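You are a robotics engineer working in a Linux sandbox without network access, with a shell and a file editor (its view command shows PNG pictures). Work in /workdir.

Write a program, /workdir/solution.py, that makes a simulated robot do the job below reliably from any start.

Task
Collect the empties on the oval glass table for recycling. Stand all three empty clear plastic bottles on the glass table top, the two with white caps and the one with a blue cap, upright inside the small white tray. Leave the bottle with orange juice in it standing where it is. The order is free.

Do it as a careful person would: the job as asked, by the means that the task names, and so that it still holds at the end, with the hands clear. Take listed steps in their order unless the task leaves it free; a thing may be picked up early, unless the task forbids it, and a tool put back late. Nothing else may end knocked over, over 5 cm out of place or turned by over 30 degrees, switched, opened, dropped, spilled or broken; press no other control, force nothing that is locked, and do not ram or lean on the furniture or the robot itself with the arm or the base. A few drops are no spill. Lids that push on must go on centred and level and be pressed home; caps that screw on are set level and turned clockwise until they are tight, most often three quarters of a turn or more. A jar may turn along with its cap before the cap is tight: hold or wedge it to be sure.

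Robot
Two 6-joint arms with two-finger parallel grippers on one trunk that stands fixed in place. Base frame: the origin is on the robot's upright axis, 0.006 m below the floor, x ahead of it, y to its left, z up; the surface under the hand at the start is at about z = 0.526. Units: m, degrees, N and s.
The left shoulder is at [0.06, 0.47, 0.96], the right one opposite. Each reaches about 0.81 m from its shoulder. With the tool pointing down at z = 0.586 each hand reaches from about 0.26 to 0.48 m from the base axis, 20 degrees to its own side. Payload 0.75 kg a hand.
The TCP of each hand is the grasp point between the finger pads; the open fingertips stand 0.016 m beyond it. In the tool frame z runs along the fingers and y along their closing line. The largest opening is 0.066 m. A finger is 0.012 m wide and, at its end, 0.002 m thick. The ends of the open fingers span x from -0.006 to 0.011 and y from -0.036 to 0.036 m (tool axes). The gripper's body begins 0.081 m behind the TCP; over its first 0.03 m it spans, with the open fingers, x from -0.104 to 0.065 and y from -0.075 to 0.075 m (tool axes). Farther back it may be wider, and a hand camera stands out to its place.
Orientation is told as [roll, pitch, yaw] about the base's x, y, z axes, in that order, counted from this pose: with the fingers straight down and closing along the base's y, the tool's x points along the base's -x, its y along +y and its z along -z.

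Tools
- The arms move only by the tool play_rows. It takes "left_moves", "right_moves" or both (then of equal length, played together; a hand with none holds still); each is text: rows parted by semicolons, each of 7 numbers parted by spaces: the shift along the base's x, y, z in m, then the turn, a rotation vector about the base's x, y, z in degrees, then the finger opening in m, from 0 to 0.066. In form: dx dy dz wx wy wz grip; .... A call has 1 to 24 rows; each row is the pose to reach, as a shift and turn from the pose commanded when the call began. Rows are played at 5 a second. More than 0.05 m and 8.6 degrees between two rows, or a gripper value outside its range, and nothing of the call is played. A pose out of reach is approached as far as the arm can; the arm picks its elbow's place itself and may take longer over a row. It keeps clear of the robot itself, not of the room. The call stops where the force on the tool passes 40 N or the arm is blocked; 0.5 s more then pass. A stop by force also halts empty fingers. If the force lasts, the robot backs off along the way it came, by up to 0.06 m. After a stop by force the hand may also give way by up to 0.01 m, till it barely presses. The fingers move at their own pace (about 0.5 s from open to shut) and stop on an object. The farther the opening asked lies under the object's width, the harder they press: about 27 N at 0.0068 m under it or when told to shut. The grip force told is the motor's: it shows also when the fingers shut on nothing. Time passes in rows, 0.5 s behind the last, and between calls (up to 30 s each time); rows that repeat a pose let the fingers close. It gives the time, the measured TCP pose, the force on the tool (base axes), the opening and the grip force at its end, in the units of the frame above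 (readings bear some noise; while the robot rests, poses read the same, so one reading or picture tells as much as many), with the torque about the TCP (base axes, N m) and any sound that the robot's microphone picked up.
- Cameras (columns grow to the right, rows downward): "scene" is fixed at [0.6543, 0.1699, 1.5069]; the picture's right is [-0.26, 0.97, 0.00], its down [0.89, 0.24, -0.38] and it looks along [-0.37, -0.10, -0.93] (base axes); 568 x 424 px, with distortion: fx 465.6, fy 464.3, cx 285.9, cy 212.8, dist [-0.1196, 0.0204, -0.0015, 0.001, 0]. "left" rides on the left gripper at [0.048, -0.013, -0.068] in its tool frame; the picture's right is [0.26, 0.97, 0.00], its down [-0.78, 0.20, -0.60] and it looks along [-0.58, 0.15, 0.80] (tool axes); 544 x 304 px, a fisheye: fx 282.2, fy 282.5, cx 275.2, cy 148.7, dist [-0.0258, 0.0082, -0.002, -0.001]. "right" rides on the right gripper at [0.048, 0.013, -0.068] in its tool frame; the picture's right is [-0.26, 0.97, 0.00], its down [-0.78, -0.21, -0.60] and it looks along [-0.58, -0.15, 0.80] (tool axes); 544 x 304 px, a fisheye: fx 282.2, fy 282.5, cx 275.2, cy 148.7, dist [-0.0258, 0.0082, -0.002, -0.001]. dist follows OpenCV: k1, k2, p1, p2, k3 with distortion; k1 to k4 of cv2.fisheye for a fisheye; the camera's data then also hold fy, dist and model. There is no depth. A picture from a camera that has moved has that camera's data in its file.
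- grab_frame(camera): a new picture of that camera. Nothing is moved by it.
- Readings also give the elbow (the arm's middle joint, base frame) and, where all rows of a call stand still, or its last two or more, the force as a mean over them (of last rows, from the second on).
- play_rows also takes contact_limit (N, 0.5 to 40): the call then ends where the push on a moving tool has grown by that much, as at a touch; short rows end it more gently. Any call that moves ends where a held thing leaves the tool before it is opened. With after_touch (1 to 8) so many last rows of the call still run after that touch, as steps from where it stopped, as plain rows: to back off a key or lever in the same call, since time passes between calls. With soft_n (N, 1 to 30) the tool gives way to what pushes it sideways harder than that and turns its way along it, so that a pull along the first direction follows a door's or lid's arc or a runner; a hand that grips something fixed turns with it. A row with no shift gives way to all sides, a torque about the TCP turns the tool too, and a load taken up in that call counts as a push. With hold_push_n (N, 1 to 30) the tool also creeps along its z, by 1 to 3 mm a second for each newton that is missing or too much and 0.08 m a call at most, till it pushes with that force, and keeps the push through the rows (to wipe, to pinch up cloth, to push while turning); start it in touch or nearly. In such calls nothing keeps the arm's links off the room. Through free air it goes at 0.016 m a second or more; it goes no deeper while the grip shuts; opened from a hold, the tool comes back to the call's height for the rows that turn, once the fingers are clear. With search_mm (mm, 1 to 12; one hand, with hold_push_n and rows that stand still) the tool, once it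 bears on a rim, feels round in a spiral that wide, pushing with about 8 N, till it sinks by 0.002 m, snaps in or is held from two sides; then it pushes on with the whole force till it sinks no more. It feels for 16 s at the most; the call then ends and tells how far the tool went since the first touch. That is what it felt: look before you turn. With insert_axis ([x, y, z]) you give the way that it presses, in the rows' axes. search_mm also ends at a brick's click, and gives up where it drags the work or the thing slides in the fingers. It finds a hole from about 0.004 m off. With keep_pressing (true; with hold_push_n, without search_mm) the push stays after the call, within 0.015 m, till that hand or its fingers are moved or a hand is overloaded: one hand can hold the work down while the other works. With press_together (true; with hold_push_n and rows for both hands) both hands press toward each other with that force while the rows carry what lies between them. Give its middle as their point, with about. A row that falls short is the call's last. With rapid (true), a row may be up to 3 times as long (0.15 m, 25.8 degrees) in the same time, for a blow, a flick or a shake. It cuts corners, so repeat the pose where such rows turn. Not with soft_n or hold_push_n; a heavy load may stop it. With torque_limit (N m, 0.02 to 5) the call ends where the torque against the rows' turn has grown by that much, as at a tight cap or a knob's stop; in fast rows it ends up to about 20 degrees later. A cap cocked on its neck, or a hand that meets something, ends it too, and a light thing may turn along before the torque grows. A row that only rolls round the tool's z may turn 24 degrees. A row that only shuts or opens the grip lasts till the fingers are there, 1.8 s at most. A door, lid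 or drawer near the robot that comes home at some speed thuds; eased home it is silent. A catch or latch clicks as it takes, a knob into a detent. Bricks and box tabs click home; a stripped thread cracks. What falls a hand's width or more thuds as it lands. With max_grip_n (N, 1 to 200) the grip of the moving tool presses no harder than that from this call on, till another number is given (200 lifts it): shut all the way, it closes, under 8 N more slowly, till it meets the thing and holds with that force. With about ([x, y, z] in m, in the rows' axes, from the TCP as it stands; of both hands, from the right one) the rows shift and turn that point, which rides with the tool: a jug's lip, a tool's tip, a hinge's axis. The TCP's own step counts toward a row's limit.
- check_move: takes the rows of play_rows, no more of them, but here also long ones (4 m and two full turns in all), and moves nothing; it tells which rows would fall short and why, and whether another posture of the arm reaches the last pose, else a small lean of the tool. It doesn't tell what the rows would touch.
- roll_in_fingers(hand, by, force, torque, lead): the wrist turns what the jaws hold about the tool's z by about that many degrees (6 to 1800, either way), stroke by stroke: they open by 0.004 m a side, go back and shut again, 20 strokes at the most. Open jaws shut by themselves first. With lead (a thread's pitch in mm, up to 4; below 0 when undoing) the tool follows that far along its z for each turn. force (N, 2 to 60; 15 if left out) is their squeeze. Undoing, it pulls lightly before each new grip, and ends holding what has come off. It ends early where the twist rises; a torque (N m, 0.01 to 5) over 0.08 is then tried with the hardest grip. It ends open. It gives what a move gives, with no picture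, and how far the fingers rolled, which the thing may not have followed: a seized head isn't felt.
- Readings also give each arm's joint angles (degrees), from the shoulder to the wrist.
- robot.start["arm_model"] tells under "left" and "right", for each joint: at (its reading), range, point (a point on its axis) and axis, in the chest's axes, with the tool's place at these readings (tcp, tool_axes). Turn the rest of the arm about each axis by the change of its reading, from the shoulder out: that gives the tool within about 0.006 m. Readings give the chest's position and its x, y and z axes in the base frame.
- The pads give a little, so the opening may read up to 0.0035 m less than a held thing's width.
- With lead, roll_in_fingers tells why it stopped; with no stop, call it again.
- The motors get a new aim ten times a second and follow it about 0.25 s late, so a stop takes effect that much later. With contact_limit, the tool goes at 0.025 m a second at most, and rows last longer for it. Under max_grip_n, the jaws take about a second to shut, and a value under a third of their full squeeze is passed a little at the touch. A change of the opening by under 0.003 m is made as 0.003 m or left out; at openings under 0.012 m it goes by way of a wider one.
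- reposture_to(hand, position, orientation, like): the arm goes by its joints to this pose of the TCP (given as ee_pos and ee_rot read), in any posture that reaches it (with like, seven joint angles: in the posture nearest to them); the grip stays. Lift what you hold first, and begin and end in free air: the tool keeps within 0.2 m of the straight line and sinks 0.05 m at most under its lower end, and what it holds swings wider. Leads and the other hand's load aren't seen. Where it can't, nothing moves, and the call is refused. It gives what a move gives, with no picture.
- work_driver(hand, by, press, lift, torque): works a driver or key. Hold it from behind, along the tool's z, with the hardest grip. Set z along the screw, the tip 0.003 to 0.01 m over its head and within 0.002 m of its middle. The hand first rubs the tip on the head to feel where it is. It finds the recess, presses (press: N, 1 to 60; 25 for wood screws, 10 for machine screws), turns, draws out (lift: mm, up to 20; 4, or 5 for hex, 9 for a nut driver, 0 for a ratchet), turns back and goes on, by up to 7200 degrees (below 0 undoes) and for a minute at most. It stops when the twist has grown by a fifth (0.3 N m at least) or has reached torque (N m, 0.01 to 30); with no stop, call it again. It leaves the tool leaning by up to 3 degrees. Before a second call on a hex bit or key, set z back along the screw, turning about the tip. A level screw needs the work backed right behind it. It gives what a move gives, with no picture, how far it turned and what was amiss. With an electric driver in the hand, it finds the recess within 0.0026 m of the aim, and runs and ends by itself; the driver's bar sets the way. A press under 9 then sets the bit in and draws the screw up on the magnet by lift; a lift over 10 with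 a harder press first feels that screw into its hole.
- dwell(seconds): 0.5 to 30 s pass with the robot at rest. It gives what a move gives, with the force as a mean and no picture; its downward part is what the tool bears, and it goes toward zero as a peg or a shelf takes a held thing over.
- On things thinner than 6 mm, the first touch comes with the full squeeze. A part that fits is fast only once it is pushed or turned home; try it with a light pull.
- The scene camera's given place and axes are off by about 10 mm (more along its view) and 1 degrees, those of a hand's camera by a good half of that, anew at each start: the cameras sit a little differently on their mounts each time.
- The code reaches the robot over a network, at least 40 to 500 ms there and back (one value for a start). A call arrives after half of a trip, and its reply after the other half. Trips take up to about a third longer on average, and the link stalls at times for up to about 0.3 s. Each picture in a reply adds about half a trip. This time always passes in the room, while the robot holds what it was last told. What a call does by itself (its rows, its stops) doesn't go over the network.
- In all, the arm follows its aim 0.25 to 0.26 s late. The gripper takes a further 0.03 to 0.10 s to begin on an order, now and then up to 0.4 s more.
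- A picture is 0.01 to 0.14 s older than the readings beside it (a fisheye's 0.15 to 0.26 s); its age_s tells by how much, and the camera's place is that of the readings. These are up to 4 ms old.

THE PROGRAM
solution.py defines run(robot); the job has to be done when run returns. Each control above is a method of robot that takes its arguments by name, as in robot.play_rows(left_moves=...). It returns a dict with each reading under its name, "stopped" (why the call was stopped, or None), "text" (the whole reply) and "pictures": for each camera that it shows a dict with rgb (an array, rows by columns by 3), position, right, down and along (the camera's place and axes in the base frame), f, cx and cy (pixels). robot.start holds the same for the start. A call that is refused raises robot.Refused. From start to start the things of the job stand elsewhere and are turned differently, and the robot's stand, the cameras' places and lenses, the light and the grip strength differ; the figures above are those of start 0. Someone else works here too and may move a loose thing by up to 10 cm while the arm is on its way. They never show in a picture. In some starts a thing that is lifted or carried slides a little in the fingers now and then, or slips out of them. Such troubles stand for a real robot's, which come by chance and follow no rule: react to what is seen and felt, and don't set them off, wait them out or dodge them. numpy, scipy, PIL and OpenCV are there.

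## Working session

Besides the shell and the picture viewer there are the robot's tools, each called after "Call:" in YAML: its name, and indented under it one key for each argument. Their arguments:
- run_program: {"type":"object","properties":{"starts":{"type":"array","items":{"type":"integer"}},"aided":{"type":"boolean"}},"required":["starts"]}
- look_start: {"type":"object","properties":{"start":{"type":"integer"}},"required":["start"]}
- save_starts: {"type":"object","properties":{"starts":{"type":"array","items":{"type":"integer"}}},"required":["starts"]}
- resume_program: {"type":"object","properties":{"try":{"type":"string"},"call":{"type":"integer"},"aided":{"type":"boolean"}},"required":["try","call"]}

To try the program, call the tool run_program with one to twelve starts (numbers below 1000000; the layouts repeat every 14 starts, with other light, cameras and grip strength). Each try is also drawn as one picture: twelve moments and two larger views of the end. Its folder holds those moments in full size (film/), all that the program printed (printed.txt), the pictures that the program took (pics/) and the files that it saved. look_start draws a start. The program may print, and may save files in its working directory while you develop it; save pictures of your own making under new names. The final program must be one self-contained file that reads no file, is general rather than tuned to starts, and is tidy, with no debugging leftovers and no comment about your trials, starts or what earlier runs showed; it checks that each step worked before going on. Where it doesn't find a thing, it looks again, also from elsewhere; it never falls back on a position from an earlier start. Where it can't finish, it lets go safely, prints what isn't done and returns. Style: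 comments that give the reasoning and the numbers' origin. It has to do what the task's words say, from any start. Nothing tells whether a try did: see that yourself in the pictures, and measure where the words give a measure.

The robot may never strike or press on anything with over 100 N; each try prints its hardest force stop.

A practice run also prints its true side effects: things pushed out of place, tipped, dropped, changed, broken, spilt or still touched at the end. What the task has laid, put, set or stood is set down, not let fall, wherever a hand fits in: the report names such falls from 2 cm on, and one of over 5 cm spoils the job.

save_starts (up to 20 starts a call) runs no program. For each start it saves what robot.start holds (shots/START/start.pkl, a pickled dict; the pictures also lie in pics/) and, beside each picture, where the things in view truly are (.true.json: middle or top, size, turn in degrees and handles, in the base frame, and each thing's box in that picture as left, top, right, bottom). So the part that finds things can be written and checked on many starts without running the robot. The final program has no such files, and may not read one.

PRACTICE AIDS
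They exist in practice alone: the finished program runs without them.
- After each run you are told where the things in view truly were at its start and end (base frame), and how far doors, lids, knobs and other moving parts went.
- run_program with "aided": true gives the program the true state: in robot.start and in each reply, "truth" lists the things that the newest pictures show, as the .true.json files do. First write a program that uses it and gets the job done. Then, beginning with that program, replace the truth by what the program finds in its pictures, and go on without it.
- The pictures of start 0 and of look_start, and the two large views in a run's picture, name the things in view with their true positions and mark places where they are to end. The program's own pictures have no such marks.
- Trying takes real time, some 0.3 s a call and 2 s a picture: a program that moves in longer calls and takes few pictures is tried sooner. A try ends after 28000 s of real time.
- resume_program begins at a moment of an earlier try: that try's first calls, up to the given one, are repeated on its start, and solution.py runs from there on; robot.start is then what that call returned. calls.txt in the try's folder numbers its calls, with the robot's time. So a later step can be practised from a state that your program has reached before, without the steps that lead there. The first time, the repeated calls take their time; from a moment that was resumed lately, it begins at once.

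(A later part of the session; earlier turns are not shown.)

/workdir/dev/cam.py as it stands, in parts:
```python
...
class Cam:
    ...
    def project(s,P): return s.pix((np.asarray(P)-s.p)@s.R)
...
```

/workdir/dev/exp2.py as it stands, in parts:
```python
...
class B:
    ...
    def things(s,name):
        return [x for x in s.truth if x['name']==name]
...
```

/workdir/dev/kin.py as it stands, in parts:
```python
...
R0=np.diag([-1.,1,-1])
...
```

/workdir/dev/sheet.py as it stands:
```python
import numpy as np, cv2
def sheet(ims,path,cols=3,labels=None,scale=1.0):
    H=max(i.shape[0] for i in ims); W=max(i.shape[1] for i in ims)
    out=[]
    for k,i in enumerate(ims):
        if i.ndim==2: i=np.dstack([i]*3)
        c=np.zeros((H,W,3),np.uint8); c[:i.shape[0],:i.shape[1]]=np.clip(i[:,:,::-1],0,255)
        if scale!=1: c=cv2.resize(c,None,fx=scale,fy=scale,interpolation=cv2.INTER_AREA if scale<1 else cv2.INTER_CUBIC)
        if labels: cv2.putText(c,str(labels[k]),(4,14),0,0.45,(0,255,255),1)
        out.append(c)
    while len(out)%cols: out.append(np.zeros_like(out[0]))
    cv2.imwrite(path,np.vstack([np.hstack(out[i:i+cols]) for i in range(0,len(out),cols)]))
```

View /workdir/my/a.png

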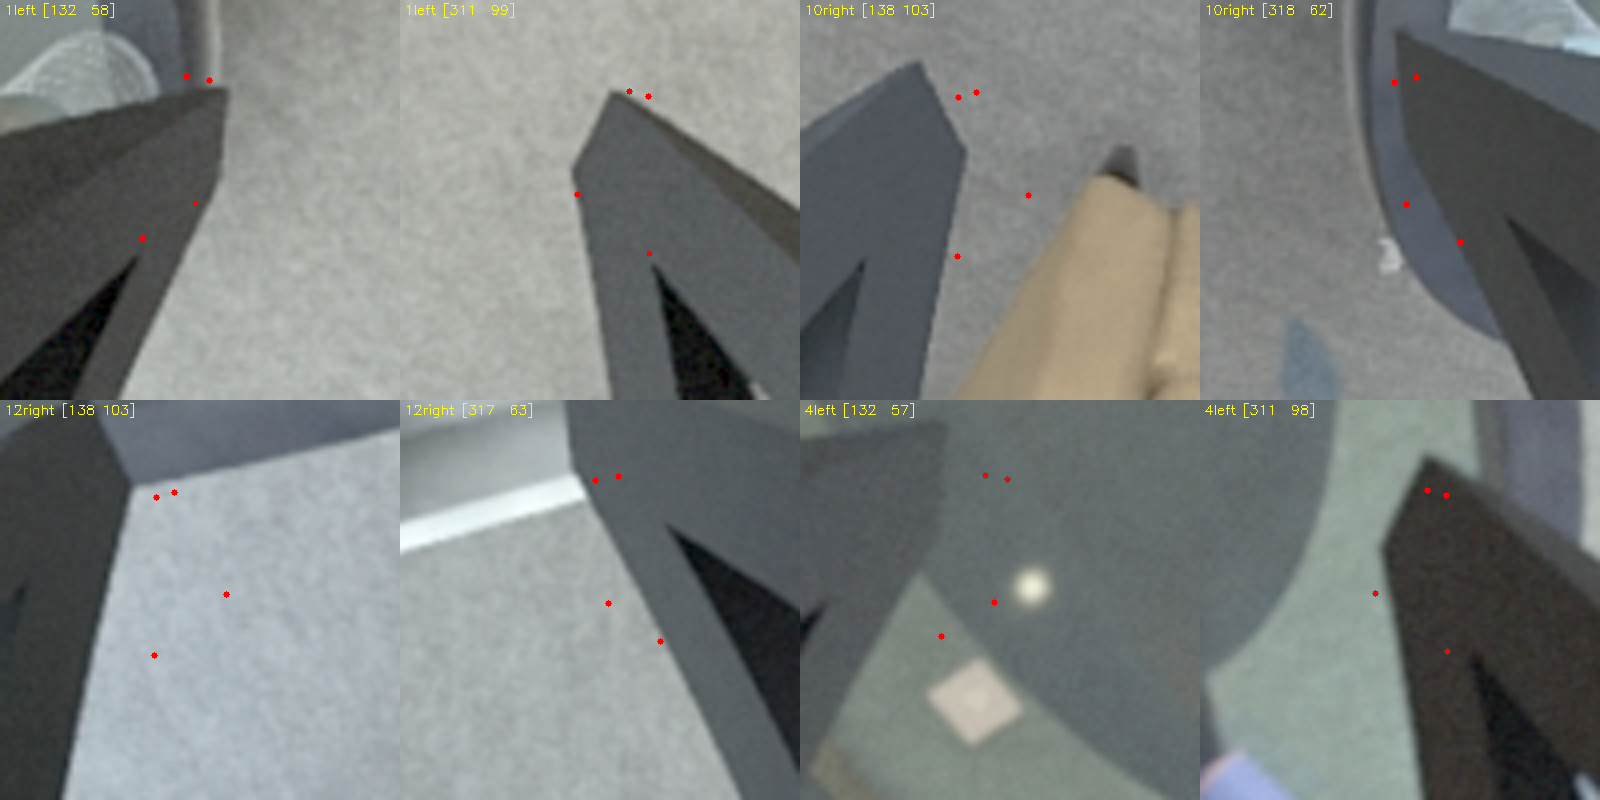

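```bash
cd /workdir; cat > dev/fingers.py <<'EOF'
import pickle,sys; sys.path.insert(0,'dev')
from sheet import *; from cam import *; from kin import R0
from scipy.optimize import least_squares
np.set_printoptions(precision=2,suppress=True,linewidth=200)
def outline(m,sg):
    x0,x1,y0,y1,a,b,c,z=m; t=np.linspace(0.002,0.024,12)[:,None]; u=np.linspace(.15,.85,6)[:,None]
    segs=[(np.array([x0,y0,z])+t*[-a,0,-1],[a,0,1]),(np.array([x0,y0,z])+u*[x1-x0,0,0],[1,0,0]),(np.array([x1,y1,z])+t*[b,c,-1],[b,c,-1])]
    P=np.vstack([s[0] for s in segs])*[1,sg,1]; T=np.vstack([np.tile(s[1],(len(s[0]),1)) for s in segs])*[1,sg,1]
    return P,T
def normals(P,T,cp,sg):
    N=np.cross(T,P-cp)*sg; return N/np.linalg.norm(N,axis=1)[:,None]
def samp(c,img,P):
    uv=c.project(P).astype(np.float32); return cv2.remap(img,uv.reshape(-1,uv.shape[-2],2),None,cv2.INTER_LINEAR).reshape(uv.shape[:-1])
m=np.array([-0.005,0.005,0.033,0.034,0.15,0.4,0.2,0.016]); D=[]
for s in range(60):
  d=pickle.load(open(f'shots/{s}/start.pkl','rb'))
  for h in ['left','right']:
    c=Cam(d['pictures'][h]); R=Rot.from_euler('xyz',d[h+'_ee_rot'],degrees=True).as_matrix()@R0; p=np.array(d[h+'_ee_pos'])
    c.p=R.T@(c.p-p); c.R=R.T@c.R; g=np.log(cv2.GaussianBlur(c.rgb.astype(np.float32).mean(2),(0,0),0.8)+10)
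    D.append([c,g,np.zeros(6),h])
a=np.arange(-0.012,0.0121,0.001); G=np.stack(np.meshgrid(a,a,a[::3]*1.5),-1).reshape(-1,3)
for e in D:
    c,g=e[:2]; sc=0; GG=G@c.R.T
    for sg in(-1,1):
        P,T=outline(m,sg); N=normals(P,T,c.p,sg)*0.0012
        if N[14,2]<0: N=-N
        sc=sc+np.clip(samp(c,g,P+N+GG[:,None])-samp(c,g,P-N+GG[:,None]),-.1,0.4).mean(1)
    e[2][:3]=GG[sc.argmax()]; e.append(sc.max())
D=[e for e in D if e[4]>0.6]; print(len(D))
def tf(P,x): return Rot.from_rotvec(x[3:]).apply(P)+x[:3]
for it in range(4):
    O=[]
    for e in D:
        c,g,x=e[:3]; rays=[]
        for sg in(-1,1):
            P,T=outline(m,sg); P=tf(P,x); N=normals(P,T,c.p,sg)
            if N[14,2]<0: N=-N
            o=np.linspace(-1,1,41)*(0.003 if it==0 else 0.0012); pr=np.exp(samp(c,g,P[:,None]+o[:,None]*N[:,None])); gr=cv2.GaussianBlur(np.gradient(pr,axis=1),(9,1),0)
            Q=P+o[gr.argmax(1)][:,None]*N-c.p; rays.append(Q/np.linalg.norm(Q,axis=1)[:,None])
        O.append(rays)
    def res1(m,x,c,rays):
        out=[]
        for sg,r in zip((-1,1),rays):
            P,T=outline(m,sg); out.append((normals(tf(P,x),Rot.from_rotvec(x[3:]).apply(T),c.p,sg)*r).sum(1)*282/0.5)
        return np.r_[np.concatenate(out),x[:3]/0.004,x[3:]/0.008]
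    for inner in range(4):
        H=np.zeros((8,8));b=np.zeros(8);S=[]
        for e,rays in zip(D,O):
            v=np.r_[m,e[2]]; f=lambda v:res1(v[:8],v[8:],e[0],rays); r=f(v); J=np.array([(f(v+d*1e-6)-r)/1e-6 for d in np.eye(14)]).T
            w=1/(1+r**2/4); w[-6:]=1; A=J.T@(J*w[:,None]); g_=J.T@(w*r); Ai=np.linalg.inv(A[8:,8:])
            H+=A[:8,:8]-A[:8,8:]@Ai@A[8:,:8]; b+=g_[:8]-A[:8,8:]@Ai@g_[8:]; S.append((Ai,A[8:,:8],g_[8:],np.median(np.abs(r))))
        H[7,7]+=1e12; H[2,2]+=1e12; dm=-np.linalg.solve(H,b); m=m+dm
        for e,(Ai,B,g_,_) in zip(D,S): e[2]=e[2]-Ai@(g_+B@dm)
    print(m*[1e3,1e3,1e3,1e3,1,1,1,1e3],np.median([s[3] for s in S]))
for h in ['left','right']:
    X=np.array([np.r_[e[0].R.T@(e[2][:3]+np.cross(e[2][3:],e[0].p))*1000,np.degrees(e[0].R.T@e[2][3:]),e[2][:3]*1000] for e in D if e[3]==h]); print(h,len(X),X.mean(0),X.std(0),np.abs(X).max(0),sep='\n')
EOF
python3 dev/fingers.py
```

```text
117
[-1.84  9.05 33.   31.34  0.18  0.24  0.32 16.  ] 0.4029280755044857
[-1.86  8.94 33.   31.33  0.18  0.24  0.33 16.  ] 0.4073666890268829
[-1.87  8.94 33.   31.33  0.18  0.24  0.33 16.  ] 0.3905911223217854
[-1.87  8.93 33.   31.35  0.18  0.24  0.33 16.  ] 0.3916741381409419
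left
59
[-1.38  1.13 -1.29 -0.2   0.8   0.39 -0.42 -0.09 -1.88]
[2.5  3.21 6.87 0.42 0.34 0.5  4.44 2.8  6.27]
[ 5.57  9.17 14.18  1.28  1.67  1.36  9.89  6.01 14.01]
right
58
[ 2.72 -1.93  0.75 -0.22 -0.76 -0.36  0.4   1.77  1.55]
[2.92 2.95 7.95 0.39 0.38 0.48 4.79 3.67 6.99]
[10.05 11.22 23.42  0.99  1.8   1.46 11.81 10.75 25.7 ]
```

```bash
cd /workdir; sed -i 's/x0,x1,y0,y1,a,b,c,z=m;/x0,x1,y0,y1,a,b,c,d=m; z=0.016;/; s/t\*\[-a,0,-1\],\[a,0,1\]/t*[-a,d,-1],[a,-d,1]/; s/0.15,0.4,0.2,0.016\]/0.18,0.3,0.3,0.0]/; s/H\[7,7\]+=1e12; H\[2,2\]+=1e12;//; s/1,1,1,1e3\]/1,1,1,1]/; s/m=np.array(\[-0.005,0.005/m=np.array([-0.003,0.008/' dev/fingers.py; python3 dev/fingers.py
```

```text
  File "/workdir/dev/fingers.py", line 52
    dm=-np.linalg.solve(H,b); m=m+dm
                                    ^
IndentationError: unindent does not match any outer indentation level
```

```bash
cd /workdir; sed -i 's/^         dm=/        dm=/' dev/fingers.py; python3 dev/fingers.py
```

```text
120
[-1.44  8.33 32.82 34.87  0.34  0.21  0.42  0.09] 0.305233933366069
[-1.42  8.36 32.78 34.79  0.34  0.2   0.42  0.09] 0.3031883632467488
[-1.42  8.34 32.78 34.86  0.34  0.21  0.41  0.09] 0.3241599123135278
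[-1.42  8.36 32.78 34.81  0.34  0.21  0.42  0.09] 0.32917379998140156
left
60
[ 0.24  1.87 -1.57  0.01 -0.03 -0.03 -0.48  0.33 -2.37]
[3.03 3.54 7.12 0.31 0.34 0.37 4.99 3.1  6.17]
[ 7.33 10.87 17.1   0.95  1.23  1.02 13.44  9.29 14.89]
right
60
[ 1.37 -1.02  0.01  0.01 -0.05  0.05  0.47  1.46  0.62]
[3.45 3.21 7.69 0.24 0.27 0.42 4.96 3.85 6.58]
[ 9.63  8.27 16.71  0.51  1.03  1.54 12.08 10.66 18.67]
```

```bash
cd /workdir
cat > dev/p1.py <<'EOF'
"""Stand the three empty bottles upright in the white tray; leave the juice.

The clear bottles are found by their caps and the tray by its rim. Every
picture feeds one Kalman filter, which holds the places of the things together
with the errors of the cameras' mounts and of the arms' joint readings. Each
empty is taken by its cap, which is stiff, carried upright, lowered until the
tray bears it, and checked again after the fingers have opened.

Units are metres and radians; positions are in the base frame.
"""
import itertools

import cv2
import numpy as np
from scipy.ndimage import gaussian_filter1d, maximum_filter
from scipy.spatial.transform import Rotation
from scipy.stats import chi2

DEG = np.pi / 180
UP = np.array([0.0, 0.0, 1.0])
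HANDS = ("left", "right")

# Measured sizes of the things.
BOTTLE_RADIUS = 0.031
BOTTLE_HEIGHT = 0.216   # foot to the top of the cap
CAP_RADIUS = 0.016      # of the cap's flat top
TRAY_HALF = 0.1025      # mean of the half sides, 0.105 and 0.100
TRAY_HEIGHT = 0.080
TRAY_WALL = 0.007
TRAY_FLOOR = 0.005
TABLE_Z = 0.522         # first guess only, the robot's stand varies by 1 cm

# The robot, from its data sheet.
OPEN = 0.066
FINGERS_DOWN = np.diag([-1.0, 1.0, -1.0])
REAL_JOINTS = [0, 1, 3, 4, 5, 6]    # the third of the seven is a dummy
# All that the arms can reach at table height lies in this rectangle.
AREA_LOW, AREA_HIGH = np.array([0.08, -0.95]), np.array([0.90, 0.95])


def unit(v):
    return v / np.maximum(np.linalg.norm(v, axis=-1, keepdims=True), 1e-12)


def turn(vector):
    return Rotation.from_rotvec(vector).as_matrix()


def turn_between(first, second):
    """Rotation vector that takes the axes `first` to the axes `second`."""
    return Rotation.from_matrix(second @ first.T).as_rotvec()


def heading(angle):
    return np.array([np.cos(angle), np.sin(angle), 0.0])


def apart(a, b):
    """Distance as seen from above."""
    return np.linalg.norm(np.asarray(a)[..., :2] - np.asarray(b)[..., :2], axis=-1)


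def at_height(point, z):
    return np.array([point[0], point[1], z])


def tool_axes(yaw, lean):
    """Tool with a level closing line and fingers that lean towards `yaw`."""
    return Rotation.from_euler("ZY", [yaw, -lean]).as_matrix() @ FINGERS_DOWN


class Arm:
    """Kinematics of one arm, from the model that the robot gives."""

    def __init__(self, start, hand):
        model, chest = start["arm_model"][hand], np.array(start["chest position"])
        self.home = np.radians(model["at"])[REAL_JOINTS]
        self.limits = np.radians(model["range"])[REAL_JOINTS]
        self.points = np.array(model["point"])[REAL_JOINTS] + chest
        self.axes = unit(np.array(model["axis"])[REAL_JOINTS])
        self.tcp = np.array(model["tcp"]) + chest
        self.tool = Rotation.from_matrix(np.transpose(model["tool_axes"])).as_matrix()
        self.shoulder = self.points[1]

    def forward(self, joints):
        """The TCP's position, the tool's axes and the Jacobian."""
        rotation, shift, points, axes = np.eye(3), np.zeros(3), [], []
        steps = turn(self.axes * (joints - self.home)[:, None])
        for point, axis, step in zip(self.points, self.axes, steps):
            points.append(rotation @ point + shift)
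            axes.append(rotation @ axis)
            shift = shift + rotation @ (point - step @ point)
            rotation = rotation @ step
        tcp = rotation @ self.tcp + shift
        jacobian = np.hstack([np.cross(axes, tcp - np.array(points)), axes]).T
        return tcp, rotation @ self.tool, jacobian

    def inverse(self, position, axes, joints):
        """Joint angles near `joints` for a pose, or None if there are none."""
        for _ in range(30):
            now, now_axes, jacobian = self.forward(joints)
            error = np.r_[position - now, turn_between(now_axes, axes)]
            if np.abs(error).max() < 2e-5:
                return joints
            step = np.linalg.solve(jacobian.T @ jacobian + 1e-6 * np.eye(6), jacobian.T @ error)
            joints = joints + step * min(1.0, 0.4 / np.abs(step).max())
        return joints if np.abs(error).max() < 2e-3 else None
EOF
cat > dev/p2.py <<'EOF'


class View:
    """A picture that can be sampled at points in space."""

    def __init__(self, camera, picture):
        self.camera = camera
        self.focal = np.array([picture["f"], picture["fy"]])
        self.centre = np.array([picture["cx"], picture["cy"]])
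        self.dist = np.asarray(picture["dist"], float)
        self.fisheye = picture["model"] == "fisheye"
        self.position = np.array(picture["position"], float)
        told = np.column_stack([picture["right"], picture["down"], picture["along"]])
        self.axes = Rotation.from_matrix(told).as_matrix()
        # Differences of logarithms don't depend on exposure or colour cast;
        # the offset keeps the grain of dark parts from looking like edges.
        rgb = cv2.GaussianBlur(np.asarray(picture["rgb"], np.float32), (0, 0), 0.6)
        self.log = np.log(rgb + 15)
        self.light = self.log.mean(axis=2)

    def pixels(self, points):
        x, y, z = np.moveaxis((points - self.position) @ self.axes, -1, 0)
        k = self.dist
        if self.fisheye:
            r = np.hypot(x, y) + 1e-12
            angle = np.minimum(np.arctan2(r, z), 1.5)
            gain = angle * np.polyval([*k[::-1], 1], angle ** 2) / r
            u, v = x * gain, y * gain
        else:
            x, y = x / np.maximum(z, 0.01), y / np.maximum(z, 0.01)
            r2 = x * x + y * y
            gain = np.polyval([k[4], k[1], k[0], 1], r2)
            u = x * gain + 2 * k[2] * x * y + k[3] * (r2 + 2 * x * x)
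            v = y * gain + 2 * k[3] * x * y + k[2] * (r2 + 2 * y * y)
        return np.clip(np.stack([u, v], -1) * self.focal + self.centre, -1e3, 1e4)

    def shows(self, points, margin=1):
        uv = self.pixels(points)
        size = np.array(self.light.shape[::-1])
        return ((uv >= margin) & (uv <= size - 1 - margin)).all(axis=-1)

    def sample(self, image, points):
        uv = self.pixels(points).astype(np.float32)
        values = cv2.remap(image, uv.reshape(-1, uv.shape[-2], 2), None,
                           cv2.INTER_LINEAR, borderMode=cv2.BORDER_REPLICATE)
        return values.reshape(uv.shape[:-1] + image.shape[2:])

    def local(self, points):
        """Points in the camera's own axes, which no error of its pose affects."""
        return (points - self.position) @ self.axes

    def level_grid(self, z, step):
        """A grid over the part of the working area that is in view at height z."""
        def grid(low, high, step):
            x, y = np.meshgrid(np.arange(low[0], high[0], step), np.arange(low[1], high[1], step))
            return np.dstack([x, y, np.full_like(x, z)])

        def usable(points):
            # Flatter than 65 degrees from above, a level shape is too squashed.
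            return self.shows(points) & (apart(points, self.position) < 2.15 * (self.position[2] - z))

        coarse = grid(AREA_LOW, AREA_HIGH, 0.01)
        inside = coarse[usable(coarse)]
        if len(inside) < 10:
            return None, None
        points = grid(inside.min(axis=0) - 0.03, inside.max(axis=0) + 0.03, step)
        return points, usable(points)


class Cap:
    """A cap's top as one picture shows it."""

    def __init__(self, view, centre, support, kind):
        self.local = view.local(centre)
        self.support = support      # share of the outline that was found
        self.kind = kind            # "blue", "white" or "juice"


def disc_candidates(view, z):
    """Places where a bright or blue disc of about a cap's size shows at height z."""
    step = 0.0016
    points, usable = view.level_grid(z, step)
    if points is None:
        return []
    top = cv2.GaussianBlur(view.sample(view.log, points), (0, 0), 0.8)
    # The camera's height over the caps may be off by a fifth, and so the size.
    scales = np.array([0.8, 0.9, 1.0, 1.1, 1.22])
    dx, dy = np.meshgrid(*[np.arange(-15.0, 16.0)] * 2)
    radius = np.maximum(np.hypot(dx, dy), 1)
    found = []
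    for channel in (top.mean(axis=2), top[..., 2] - top[..., 0]):
        gy, gx = np.gradient(channel)
        weight = (usable / (np.hypot(gx, gy) + 0.02)).astype(np.float32)
        scores = []
        for scale in scales:
            ring = np.exp(-0.5 * ((radius - scale * CAP_RADIUS / step) / 0.7) ** 2)
            ring /= -ring.sum() * radius
            scores.append(cv2.filter2D(gx * weight, -1, ring * dx) + cv2.filter2D(gy * weight, -1, ring * dy))
        best, which = np.max(scores, axis=0), np.argmax(scores, axis=0)
        for i, j in np.argwhere((best == maximum_filter(best, 11)) & (best > 0.33)):
            found.append((best[i, j], view.position + (points[i, j] - view.position) / scales[which[i, j]]))
    return [centre for _, centre in sorted(found, key=lambda f: -f[0])[:16]]


def fit_disc(view, centre, normal):
    """Fit the outline of a cap's top. Its apparent width gives its distance.

    Returns the centre and the share of the outline found, or None.
    """
    angles = np.arange(48) * np.pi / 24
    radii = np.linspace(0.0, 1.6, 65)
    terms = np.column_stack([np.ones(48), np.cos(angles), np.sin(angles),
                             np.cos(2 * angles), np.sin(2 * angles)])
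    oval = np.zeros(2)
    for window in (0.25, 0.15, 0.12):
        sight = centre - view.position
        pixel = np.linalg.norm(sight) / view.focal[0] / CAP_RADIUS
        across = unit(np.cross(normal, sight + 1e-6))
        along = np.cross(normal, across)
        spokes = np.outer(terms[:, 1], across) + np.outer(terms[:, 2], along)
        points = centre + CAP_RADIUS * radii[:, None] * spokes[:, None]
        colours = view.sample(view.log, points)
        slope = np.linalg.norm(gaussian_filter1d(colours, 1.2, axis=1, order=1), axis=2)
        # The top ends at the first edge; later ones belong to the cap's side.
        strayed = np.linalg.norm(colours - colours[:, 16:25].mean(axis=1, keepdims=True), axis=2)
        before = np.maximum(np.arange(65) - int(3 + 2 * pixel / radii[1]), 0)
        first = 1 / (1 + (np.maximum.accumulate(strayed, axis=1)[:, before] / 0.2) ** 2)
        expected = 1 + terms[:, 3:] @ oval
        near = np.exp(-0.5 * ((radii - expected[:, None]) / window) ** 2)
        peak = slope == maximum_filter(slope, (1, 3))
        pick = (slope * peak * first * near).argmax(axis=1)
        edge = radii[pick]
        strength = slope[np.arange(48), pick] * max(1.0, pixel / radii[1])
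        usable = view.shows(points[np.arange(48), pick], 2) & (strength > 0.025)
        if usable.sum() < 24:
            return None
        tolerance = 0.04 + 0.35 * pixel
        miss = edge - expected
        for scale in (4, 2, 1, 1):
            weight = usable / (1 + (miss / (scale * tolerance)) ** 2) ** 2
            normal_matrix = terms.T @ (terms * weight[:, None]) + np.diag([1e-3, 1e-3, 1e-3, 1, 1])
            shape = np.linalg.solve(normal_matrix, terms.T @ (weight * (edge - 1)))
            miss = edge - 1 - terms @ shape
        oval = shape[3:]
        # The width across the line of sight doesn't depend on the cap's tilt.
        width = 1 + shape[0] + shape[3]
        if not 0.6 < width < 1.5:
            return None
        centre = view.position + (sight + CAP_RADIUS * (shape[1] * across + shape[2] * along)) / width
    inside = colours[:, 4:int((1 - 0.15 - 2 * pixel) / radii[1]) + 5].mean(axis=2)
    return centre, np.mean(usable & (np.abs(miss) < tolerance)), dict(
        oval=np.hypot(*oval), std=colours[:, 4:25].mean(axis=2).std(), pixel=pixel,
        colour=np.median(colours[:, 4:25], axis=(0, 1)),
        out=np.median(colours[:, 24, :] - colours[:, 54, :], axis=0), white=np.percentile(view.light, 98))


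def orange_share(view, top):
    """How much of the bottle under a cap looks orange, where the cap doesn't hide it."""
    around = np.array([heading(a) for a in np.arange(16) * np.pi / 8])
    # Juice and label reach from near the foot to about two thirds of the height.
    depths = np.linspace(0.08, 0.19, 10)
    points = top - depths[:, None, None] * UP + 0.85 * BOTTLE_RADIUS * around
    sight = points - view.position
    on_top = view.position + sight * ((top[2] - 0.004 - view.position[2]) / sight[..., 2:])
    seen = view.shows(points) & (apart(on_top, top) > CAP_RADIUS + 0.004)
    if seen.sum() < 20:
        return None
    colours = view.sample(view.log, points)[seen]
    return np.mean(colours[:, 0] - colours[:, 2] > 0.4), np.percentile(colours[:, 0] - colours[:, 2], 60)


def find_rim(view, z):
    """Sight lines to the outer edge of the tray's rim.

    Returns a list of (outward direction, rays in the camera's axes), one entry
    for each side that shows well, and a rough centre.
    """
    step = 0.003
    points, usable = view.level_grid(z, step)
    if points is None:
        return [], None
    white = np.percentile(view.sample(view.light, points)[usable], 99)
    middle = points.mean(axis=(0, 1))
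    half = int(np.hypot(*usable.shape) / 2) + 30
    top = np.dstack([view.sample(view.light, points), usable.astype(np.float32)])
    side, length = int(round(TRAY_HALF / step)), int(1.7 * TRAY_HALF / step) | 1
    best = (0.0, None, None)
    # The tray is nearly square, so a quarter turn covers all its headings.
    for yaw in np.arange(0, 90, 5) * DEG:
        spin = turn(UP * yaw)[:2, :2]
        origin = (np.array(usable.shape[::-1]) - 1) / 2 - spin @ [half, half]
        turned = cv2.warpAffine(top, np.column_stack([spin, origin]), (2 * half + 1,) * 2,
                                flags=cv2.INTER_LINEAR | cv2.WARP_INVERSE_MAP)
        light, seen = turned[..., 0], cv2.erode(turned[..., 1], np.ones((5, 5))) > 0.99
        total = 0
        for axis, sign in itertools.product((0, 1), (-1, 1)):
            band = seen * rim_likeness(light, np.roll(light, -2 * sign, axis), np.roll(light, 2 * sign, axis), white)
            # 6 mm of play either way allow for the camera's unknown tilt.
            band = cv2.dilate(band, np.ones((5, 1) if axis == 0 else (1, 5)))
            band = cv2.blur(band, (length, 3) if axis == 0 else (3, length))
            total = total + np.roll(band, -(side - 1) * sign, axis)
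        i, j = np.unravel_index(total.argmax(), total.shape)
        if total[i, j] > best[0]:
            best = (total[i, j], middle + np.r_[spin @ [j - half, i - half], 0] * step, yaw)
    score, centre, yaw = best
    if score < 0.5:
        return [], None
    sides = [rim_side(view, centre, yaw + k * np.pi / 2, white) for k in range(4)]
    return [s for s in sides if s], (centre, score)


def rim_likeness(on, outside, inside, white):
    """0 to 1: the rim is white, brighter than what lies outside it and
    mostly a little brighter than the inner wall."""
    return (np.clip((on - white + 0.75) / 0.35, 0, 1) * np.clip((on - outside - 0.03) / 0.2, 0, 1)
            * (0.4 + 0.6 * np.clip((on - inside) / 0.08, -0.3, 1)))


def rim_side(view, centre, angle, white):
    """The straight stretch of rim that faces `angle` from `centre`, or None."""
    out, along = heading(angle), heading(angle + np.pi / 2)
    stations = np.linspace(-0.085, 0.085, 35)
    offsets = np.arange(-0.030, 0.0251, 0.0005)
    points = centre + stations[:, None, None] * along + (TRAY_HALF + offsets[:, None]) * out
    light = view.sample(view.light, points)
    fall = -gaussian_filter1d(np.exp(light), 1.2, axis=1, order=1)
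    # Samples are 0.5 mm apart: the rim's middle lies 7 inside its outer edge.
    on, outside, inside = (np.roll(light, shift, axis=1) for shift in (7, -6, 20))
    likeness = rim_likeness(on, outside, inside, white) * (fall == maximum_filter(fall, (1, 15)))
    likeness *= view.shows(points, 4) & (np.abs(offsets) < 0.02)
    rows, columns = np.nonzero(likeness > 0.15)
    s, d, weight = stations[rows], offsets[columns], likeness[rows, columns]
    slopes, shifts = np.meshgrid(np.linspace(-0.14, 0.14, 29), np.arange(-0.018, 0.018, 0.0007))
    miss = np.abs(d - slopes.reshape(-1, 1) * s - shifts.reshape(-1, 1))
    close = miss[(np.maximum(1 - miss / 0.002, 0) @ weight).argmax()] < 0.0013
    if close.sum() < 8:
        return None
    # Where the outer wall is in view, a plain edge may be the wall's foot:
    # only a narrow bright band is sure to be the rim.
    eye = view.position - centre
    if (eye @ out - TRAY_HALF) * TRAY_HEIGHT / (eye[2] + TRAY_HEIGHT) > 0.002 and weight[close].mean() < 0.7:
        return None
    slope, shift = np.polyfit(s[close], d[close], 1)
    ends = s[close].mean() + s[close].std() * np.array([-1.0, 1.0])
    edge = centre + np.outer(ends, along) + np.outer(TRAY_HALF + shift + slope * ends, out)
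    return angle - slope, unit(view.local(edge)), weight[close].sum()


class Fingertips:
    """Where the open fingertips lie in a hand camera's picture.

    They stand still in it, so the evidence of several pictures adds up even if
    a dark finger is lost against the dark table in some of them.
    """

    # Measured on the finger, in tool axes: the corners of its end, and how its
    # two visible edges run back from them.
    FAR_CORNER, FAR_EDGE = np.array([-0.0014, 0.033, 0.016]), np.array([-0.34, 0.09, -1.0])
    NEAR_CORNER, NEAR_EDGE = np.array([0.0084, 0.035, 0.016]), np.array([0.21, 0.42, -1.0])

    def __init__(self, position, axes):
        self.position, self.axes = position, axes   # the mount as told
        self.scores = {-1: 0.0, 1: 0.0}
        self.pictures = 0

    def tip(self, side):
        return self.FAR_CORNER * [1, side, 1]

    def shifts(self, side):
        """Trial shifts across the line of sight, up to five times the mount's usual error."""
        sight = unit(self.tip(side) - self.position)
        first = unit(np.cross(sight, UP))
        steps = np.arange(-0.016, 0.0161, 0.0004)
        return (steps[:, None, None] * first + steps[:, None] * np.cross(sight, first)).reshape(-1, 3)

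    def add(self, picture):
        view = View(None, picture)
        view.position, view.axes = self.position, self.axes
        edges = [(self.FAR_CORNER, self.FAR_EDGE, 0.024), (self.NEAR_CORNER, self.NEAR_EDGE, 0.024),
                 (self.FAR_CORNER, np.array([1.0, 0.0, 0.0]), 0.0085)]
        for side in self.scores:
            mirror, shifts = np.array([1, side, 1]), self.shifts(side)[:, None]
            for corner, direction, length in edges:
                points = (corner + np.linspace(0.0015, length, 10)[:, None] * direction) * mirror
                out = unit(np.cross(direction * mirror, points[0] - self.position))
                out *= 0.0005 * np.sign(out @ (points[0] - np.array([0.0035, 0.034, 0.008]) * mirror))
                contrast = view.sample(view.light, points + shifts + out) - view.sample(view.light, points + shifts - out)
                self.scores[side] += np.tanh(np.maximum(contrast, -0.05) / 0.5).mean(axis=1) / len(edges)
        self.pictures += 1

    def ray(self, side):
        """Sight line to a tip in the camera's axes, and its mean contrast."""
        best = np.argmax(self.scores[side])
        point = self.tip(side) + self.shifts(side)[best]
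        return unit((point - self.position) @ self.axes), self.scores[side][best] / self.pictures
EOF
cat > dev/tcap.py <<'EOF'
import pickle,sys,glob,time; sys.path.insert(0,'dev')
exec(open('dev/p1.py').read()+open('dev/p2.py').read())
from sheet import *
from multiprocessing import Pool
cv2.setNumThreads(1)
def one(s):
    L=pickle.load(open(f'runs/004_start{s}/log.pkl','rb')); out=[]; truth=L[0][3]['truth']
    for i,(t,h,a,r) in enumerate(L):
        if 'taken' not in r or t in('held','over','at'): continue
        if s==2 and i>55: continue
        v=View(h,r['pictures'][h]); T=[x for x in r['truth'] if x['name'] in('empty water bottle','juice bottle')]
        tops=np.array([x['centre'] for x in T])+[0,0,0.11]; t0=time.time(); res=[]
        for c in disc_candidates(v,TABLE_Z+BOTTLE_HEIGHT):
            f=fit_disc(v,c,UP)
            if f and f[1]>0.5 and all(np.linalg.norm(f[0]-g[0])>0.012 for g in res): res.append(f)
        for c,sup,d in res:
            e=np.linalg.norm(np.cross(tops-c,unit(c-v.position)),axis=1)+0.2*np.linalg.norm(tops-c,axis=1); k=e.argmin(); uv=v.pixels(c); rp=2.6/d['pixel']
            crop=cv2.warpAffine(r['pictures'][h]['rgb'],np.array([[rp/32,0,uv[0]-rp],[0,rp/32,uv[1]-rp]]),(64,64),flags=cv2.WARP_INVERSE_MAP|1)
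            out.append(dict(d,s=s,i=i,tag=t,cam=h,sup=sup,err=e[k],dz=c[2]-tops[k,2],name=T[k]['name'],crop=crop,orange=orange_share(v,c),dt=time.time()-t0))
    return out
if __name__=='__main__':
    O=sum(Pool(2).map(one,range(1,13)),[]); pickle.dump(O,open('my/caps.pkl','wb'))
    print(len(O),np.mean([o['dt'] for o in O]))
    O.sort(key=lambda o:o['sup']); O=[o for o in O if o['sup']<0.93][:300]
    sheet([o['crop'] for o in O],'my/a.png',25,['%d %d'%(o['sup']*100,o['std']*100) for o in O])
EOF
export OMP_NUM_THREADS=1; time python3 dev/tcap.py
```

```text
1301 0.26209052977976116
real	0m17.105s
user	0m31.892s
sys	0m0.846s
```

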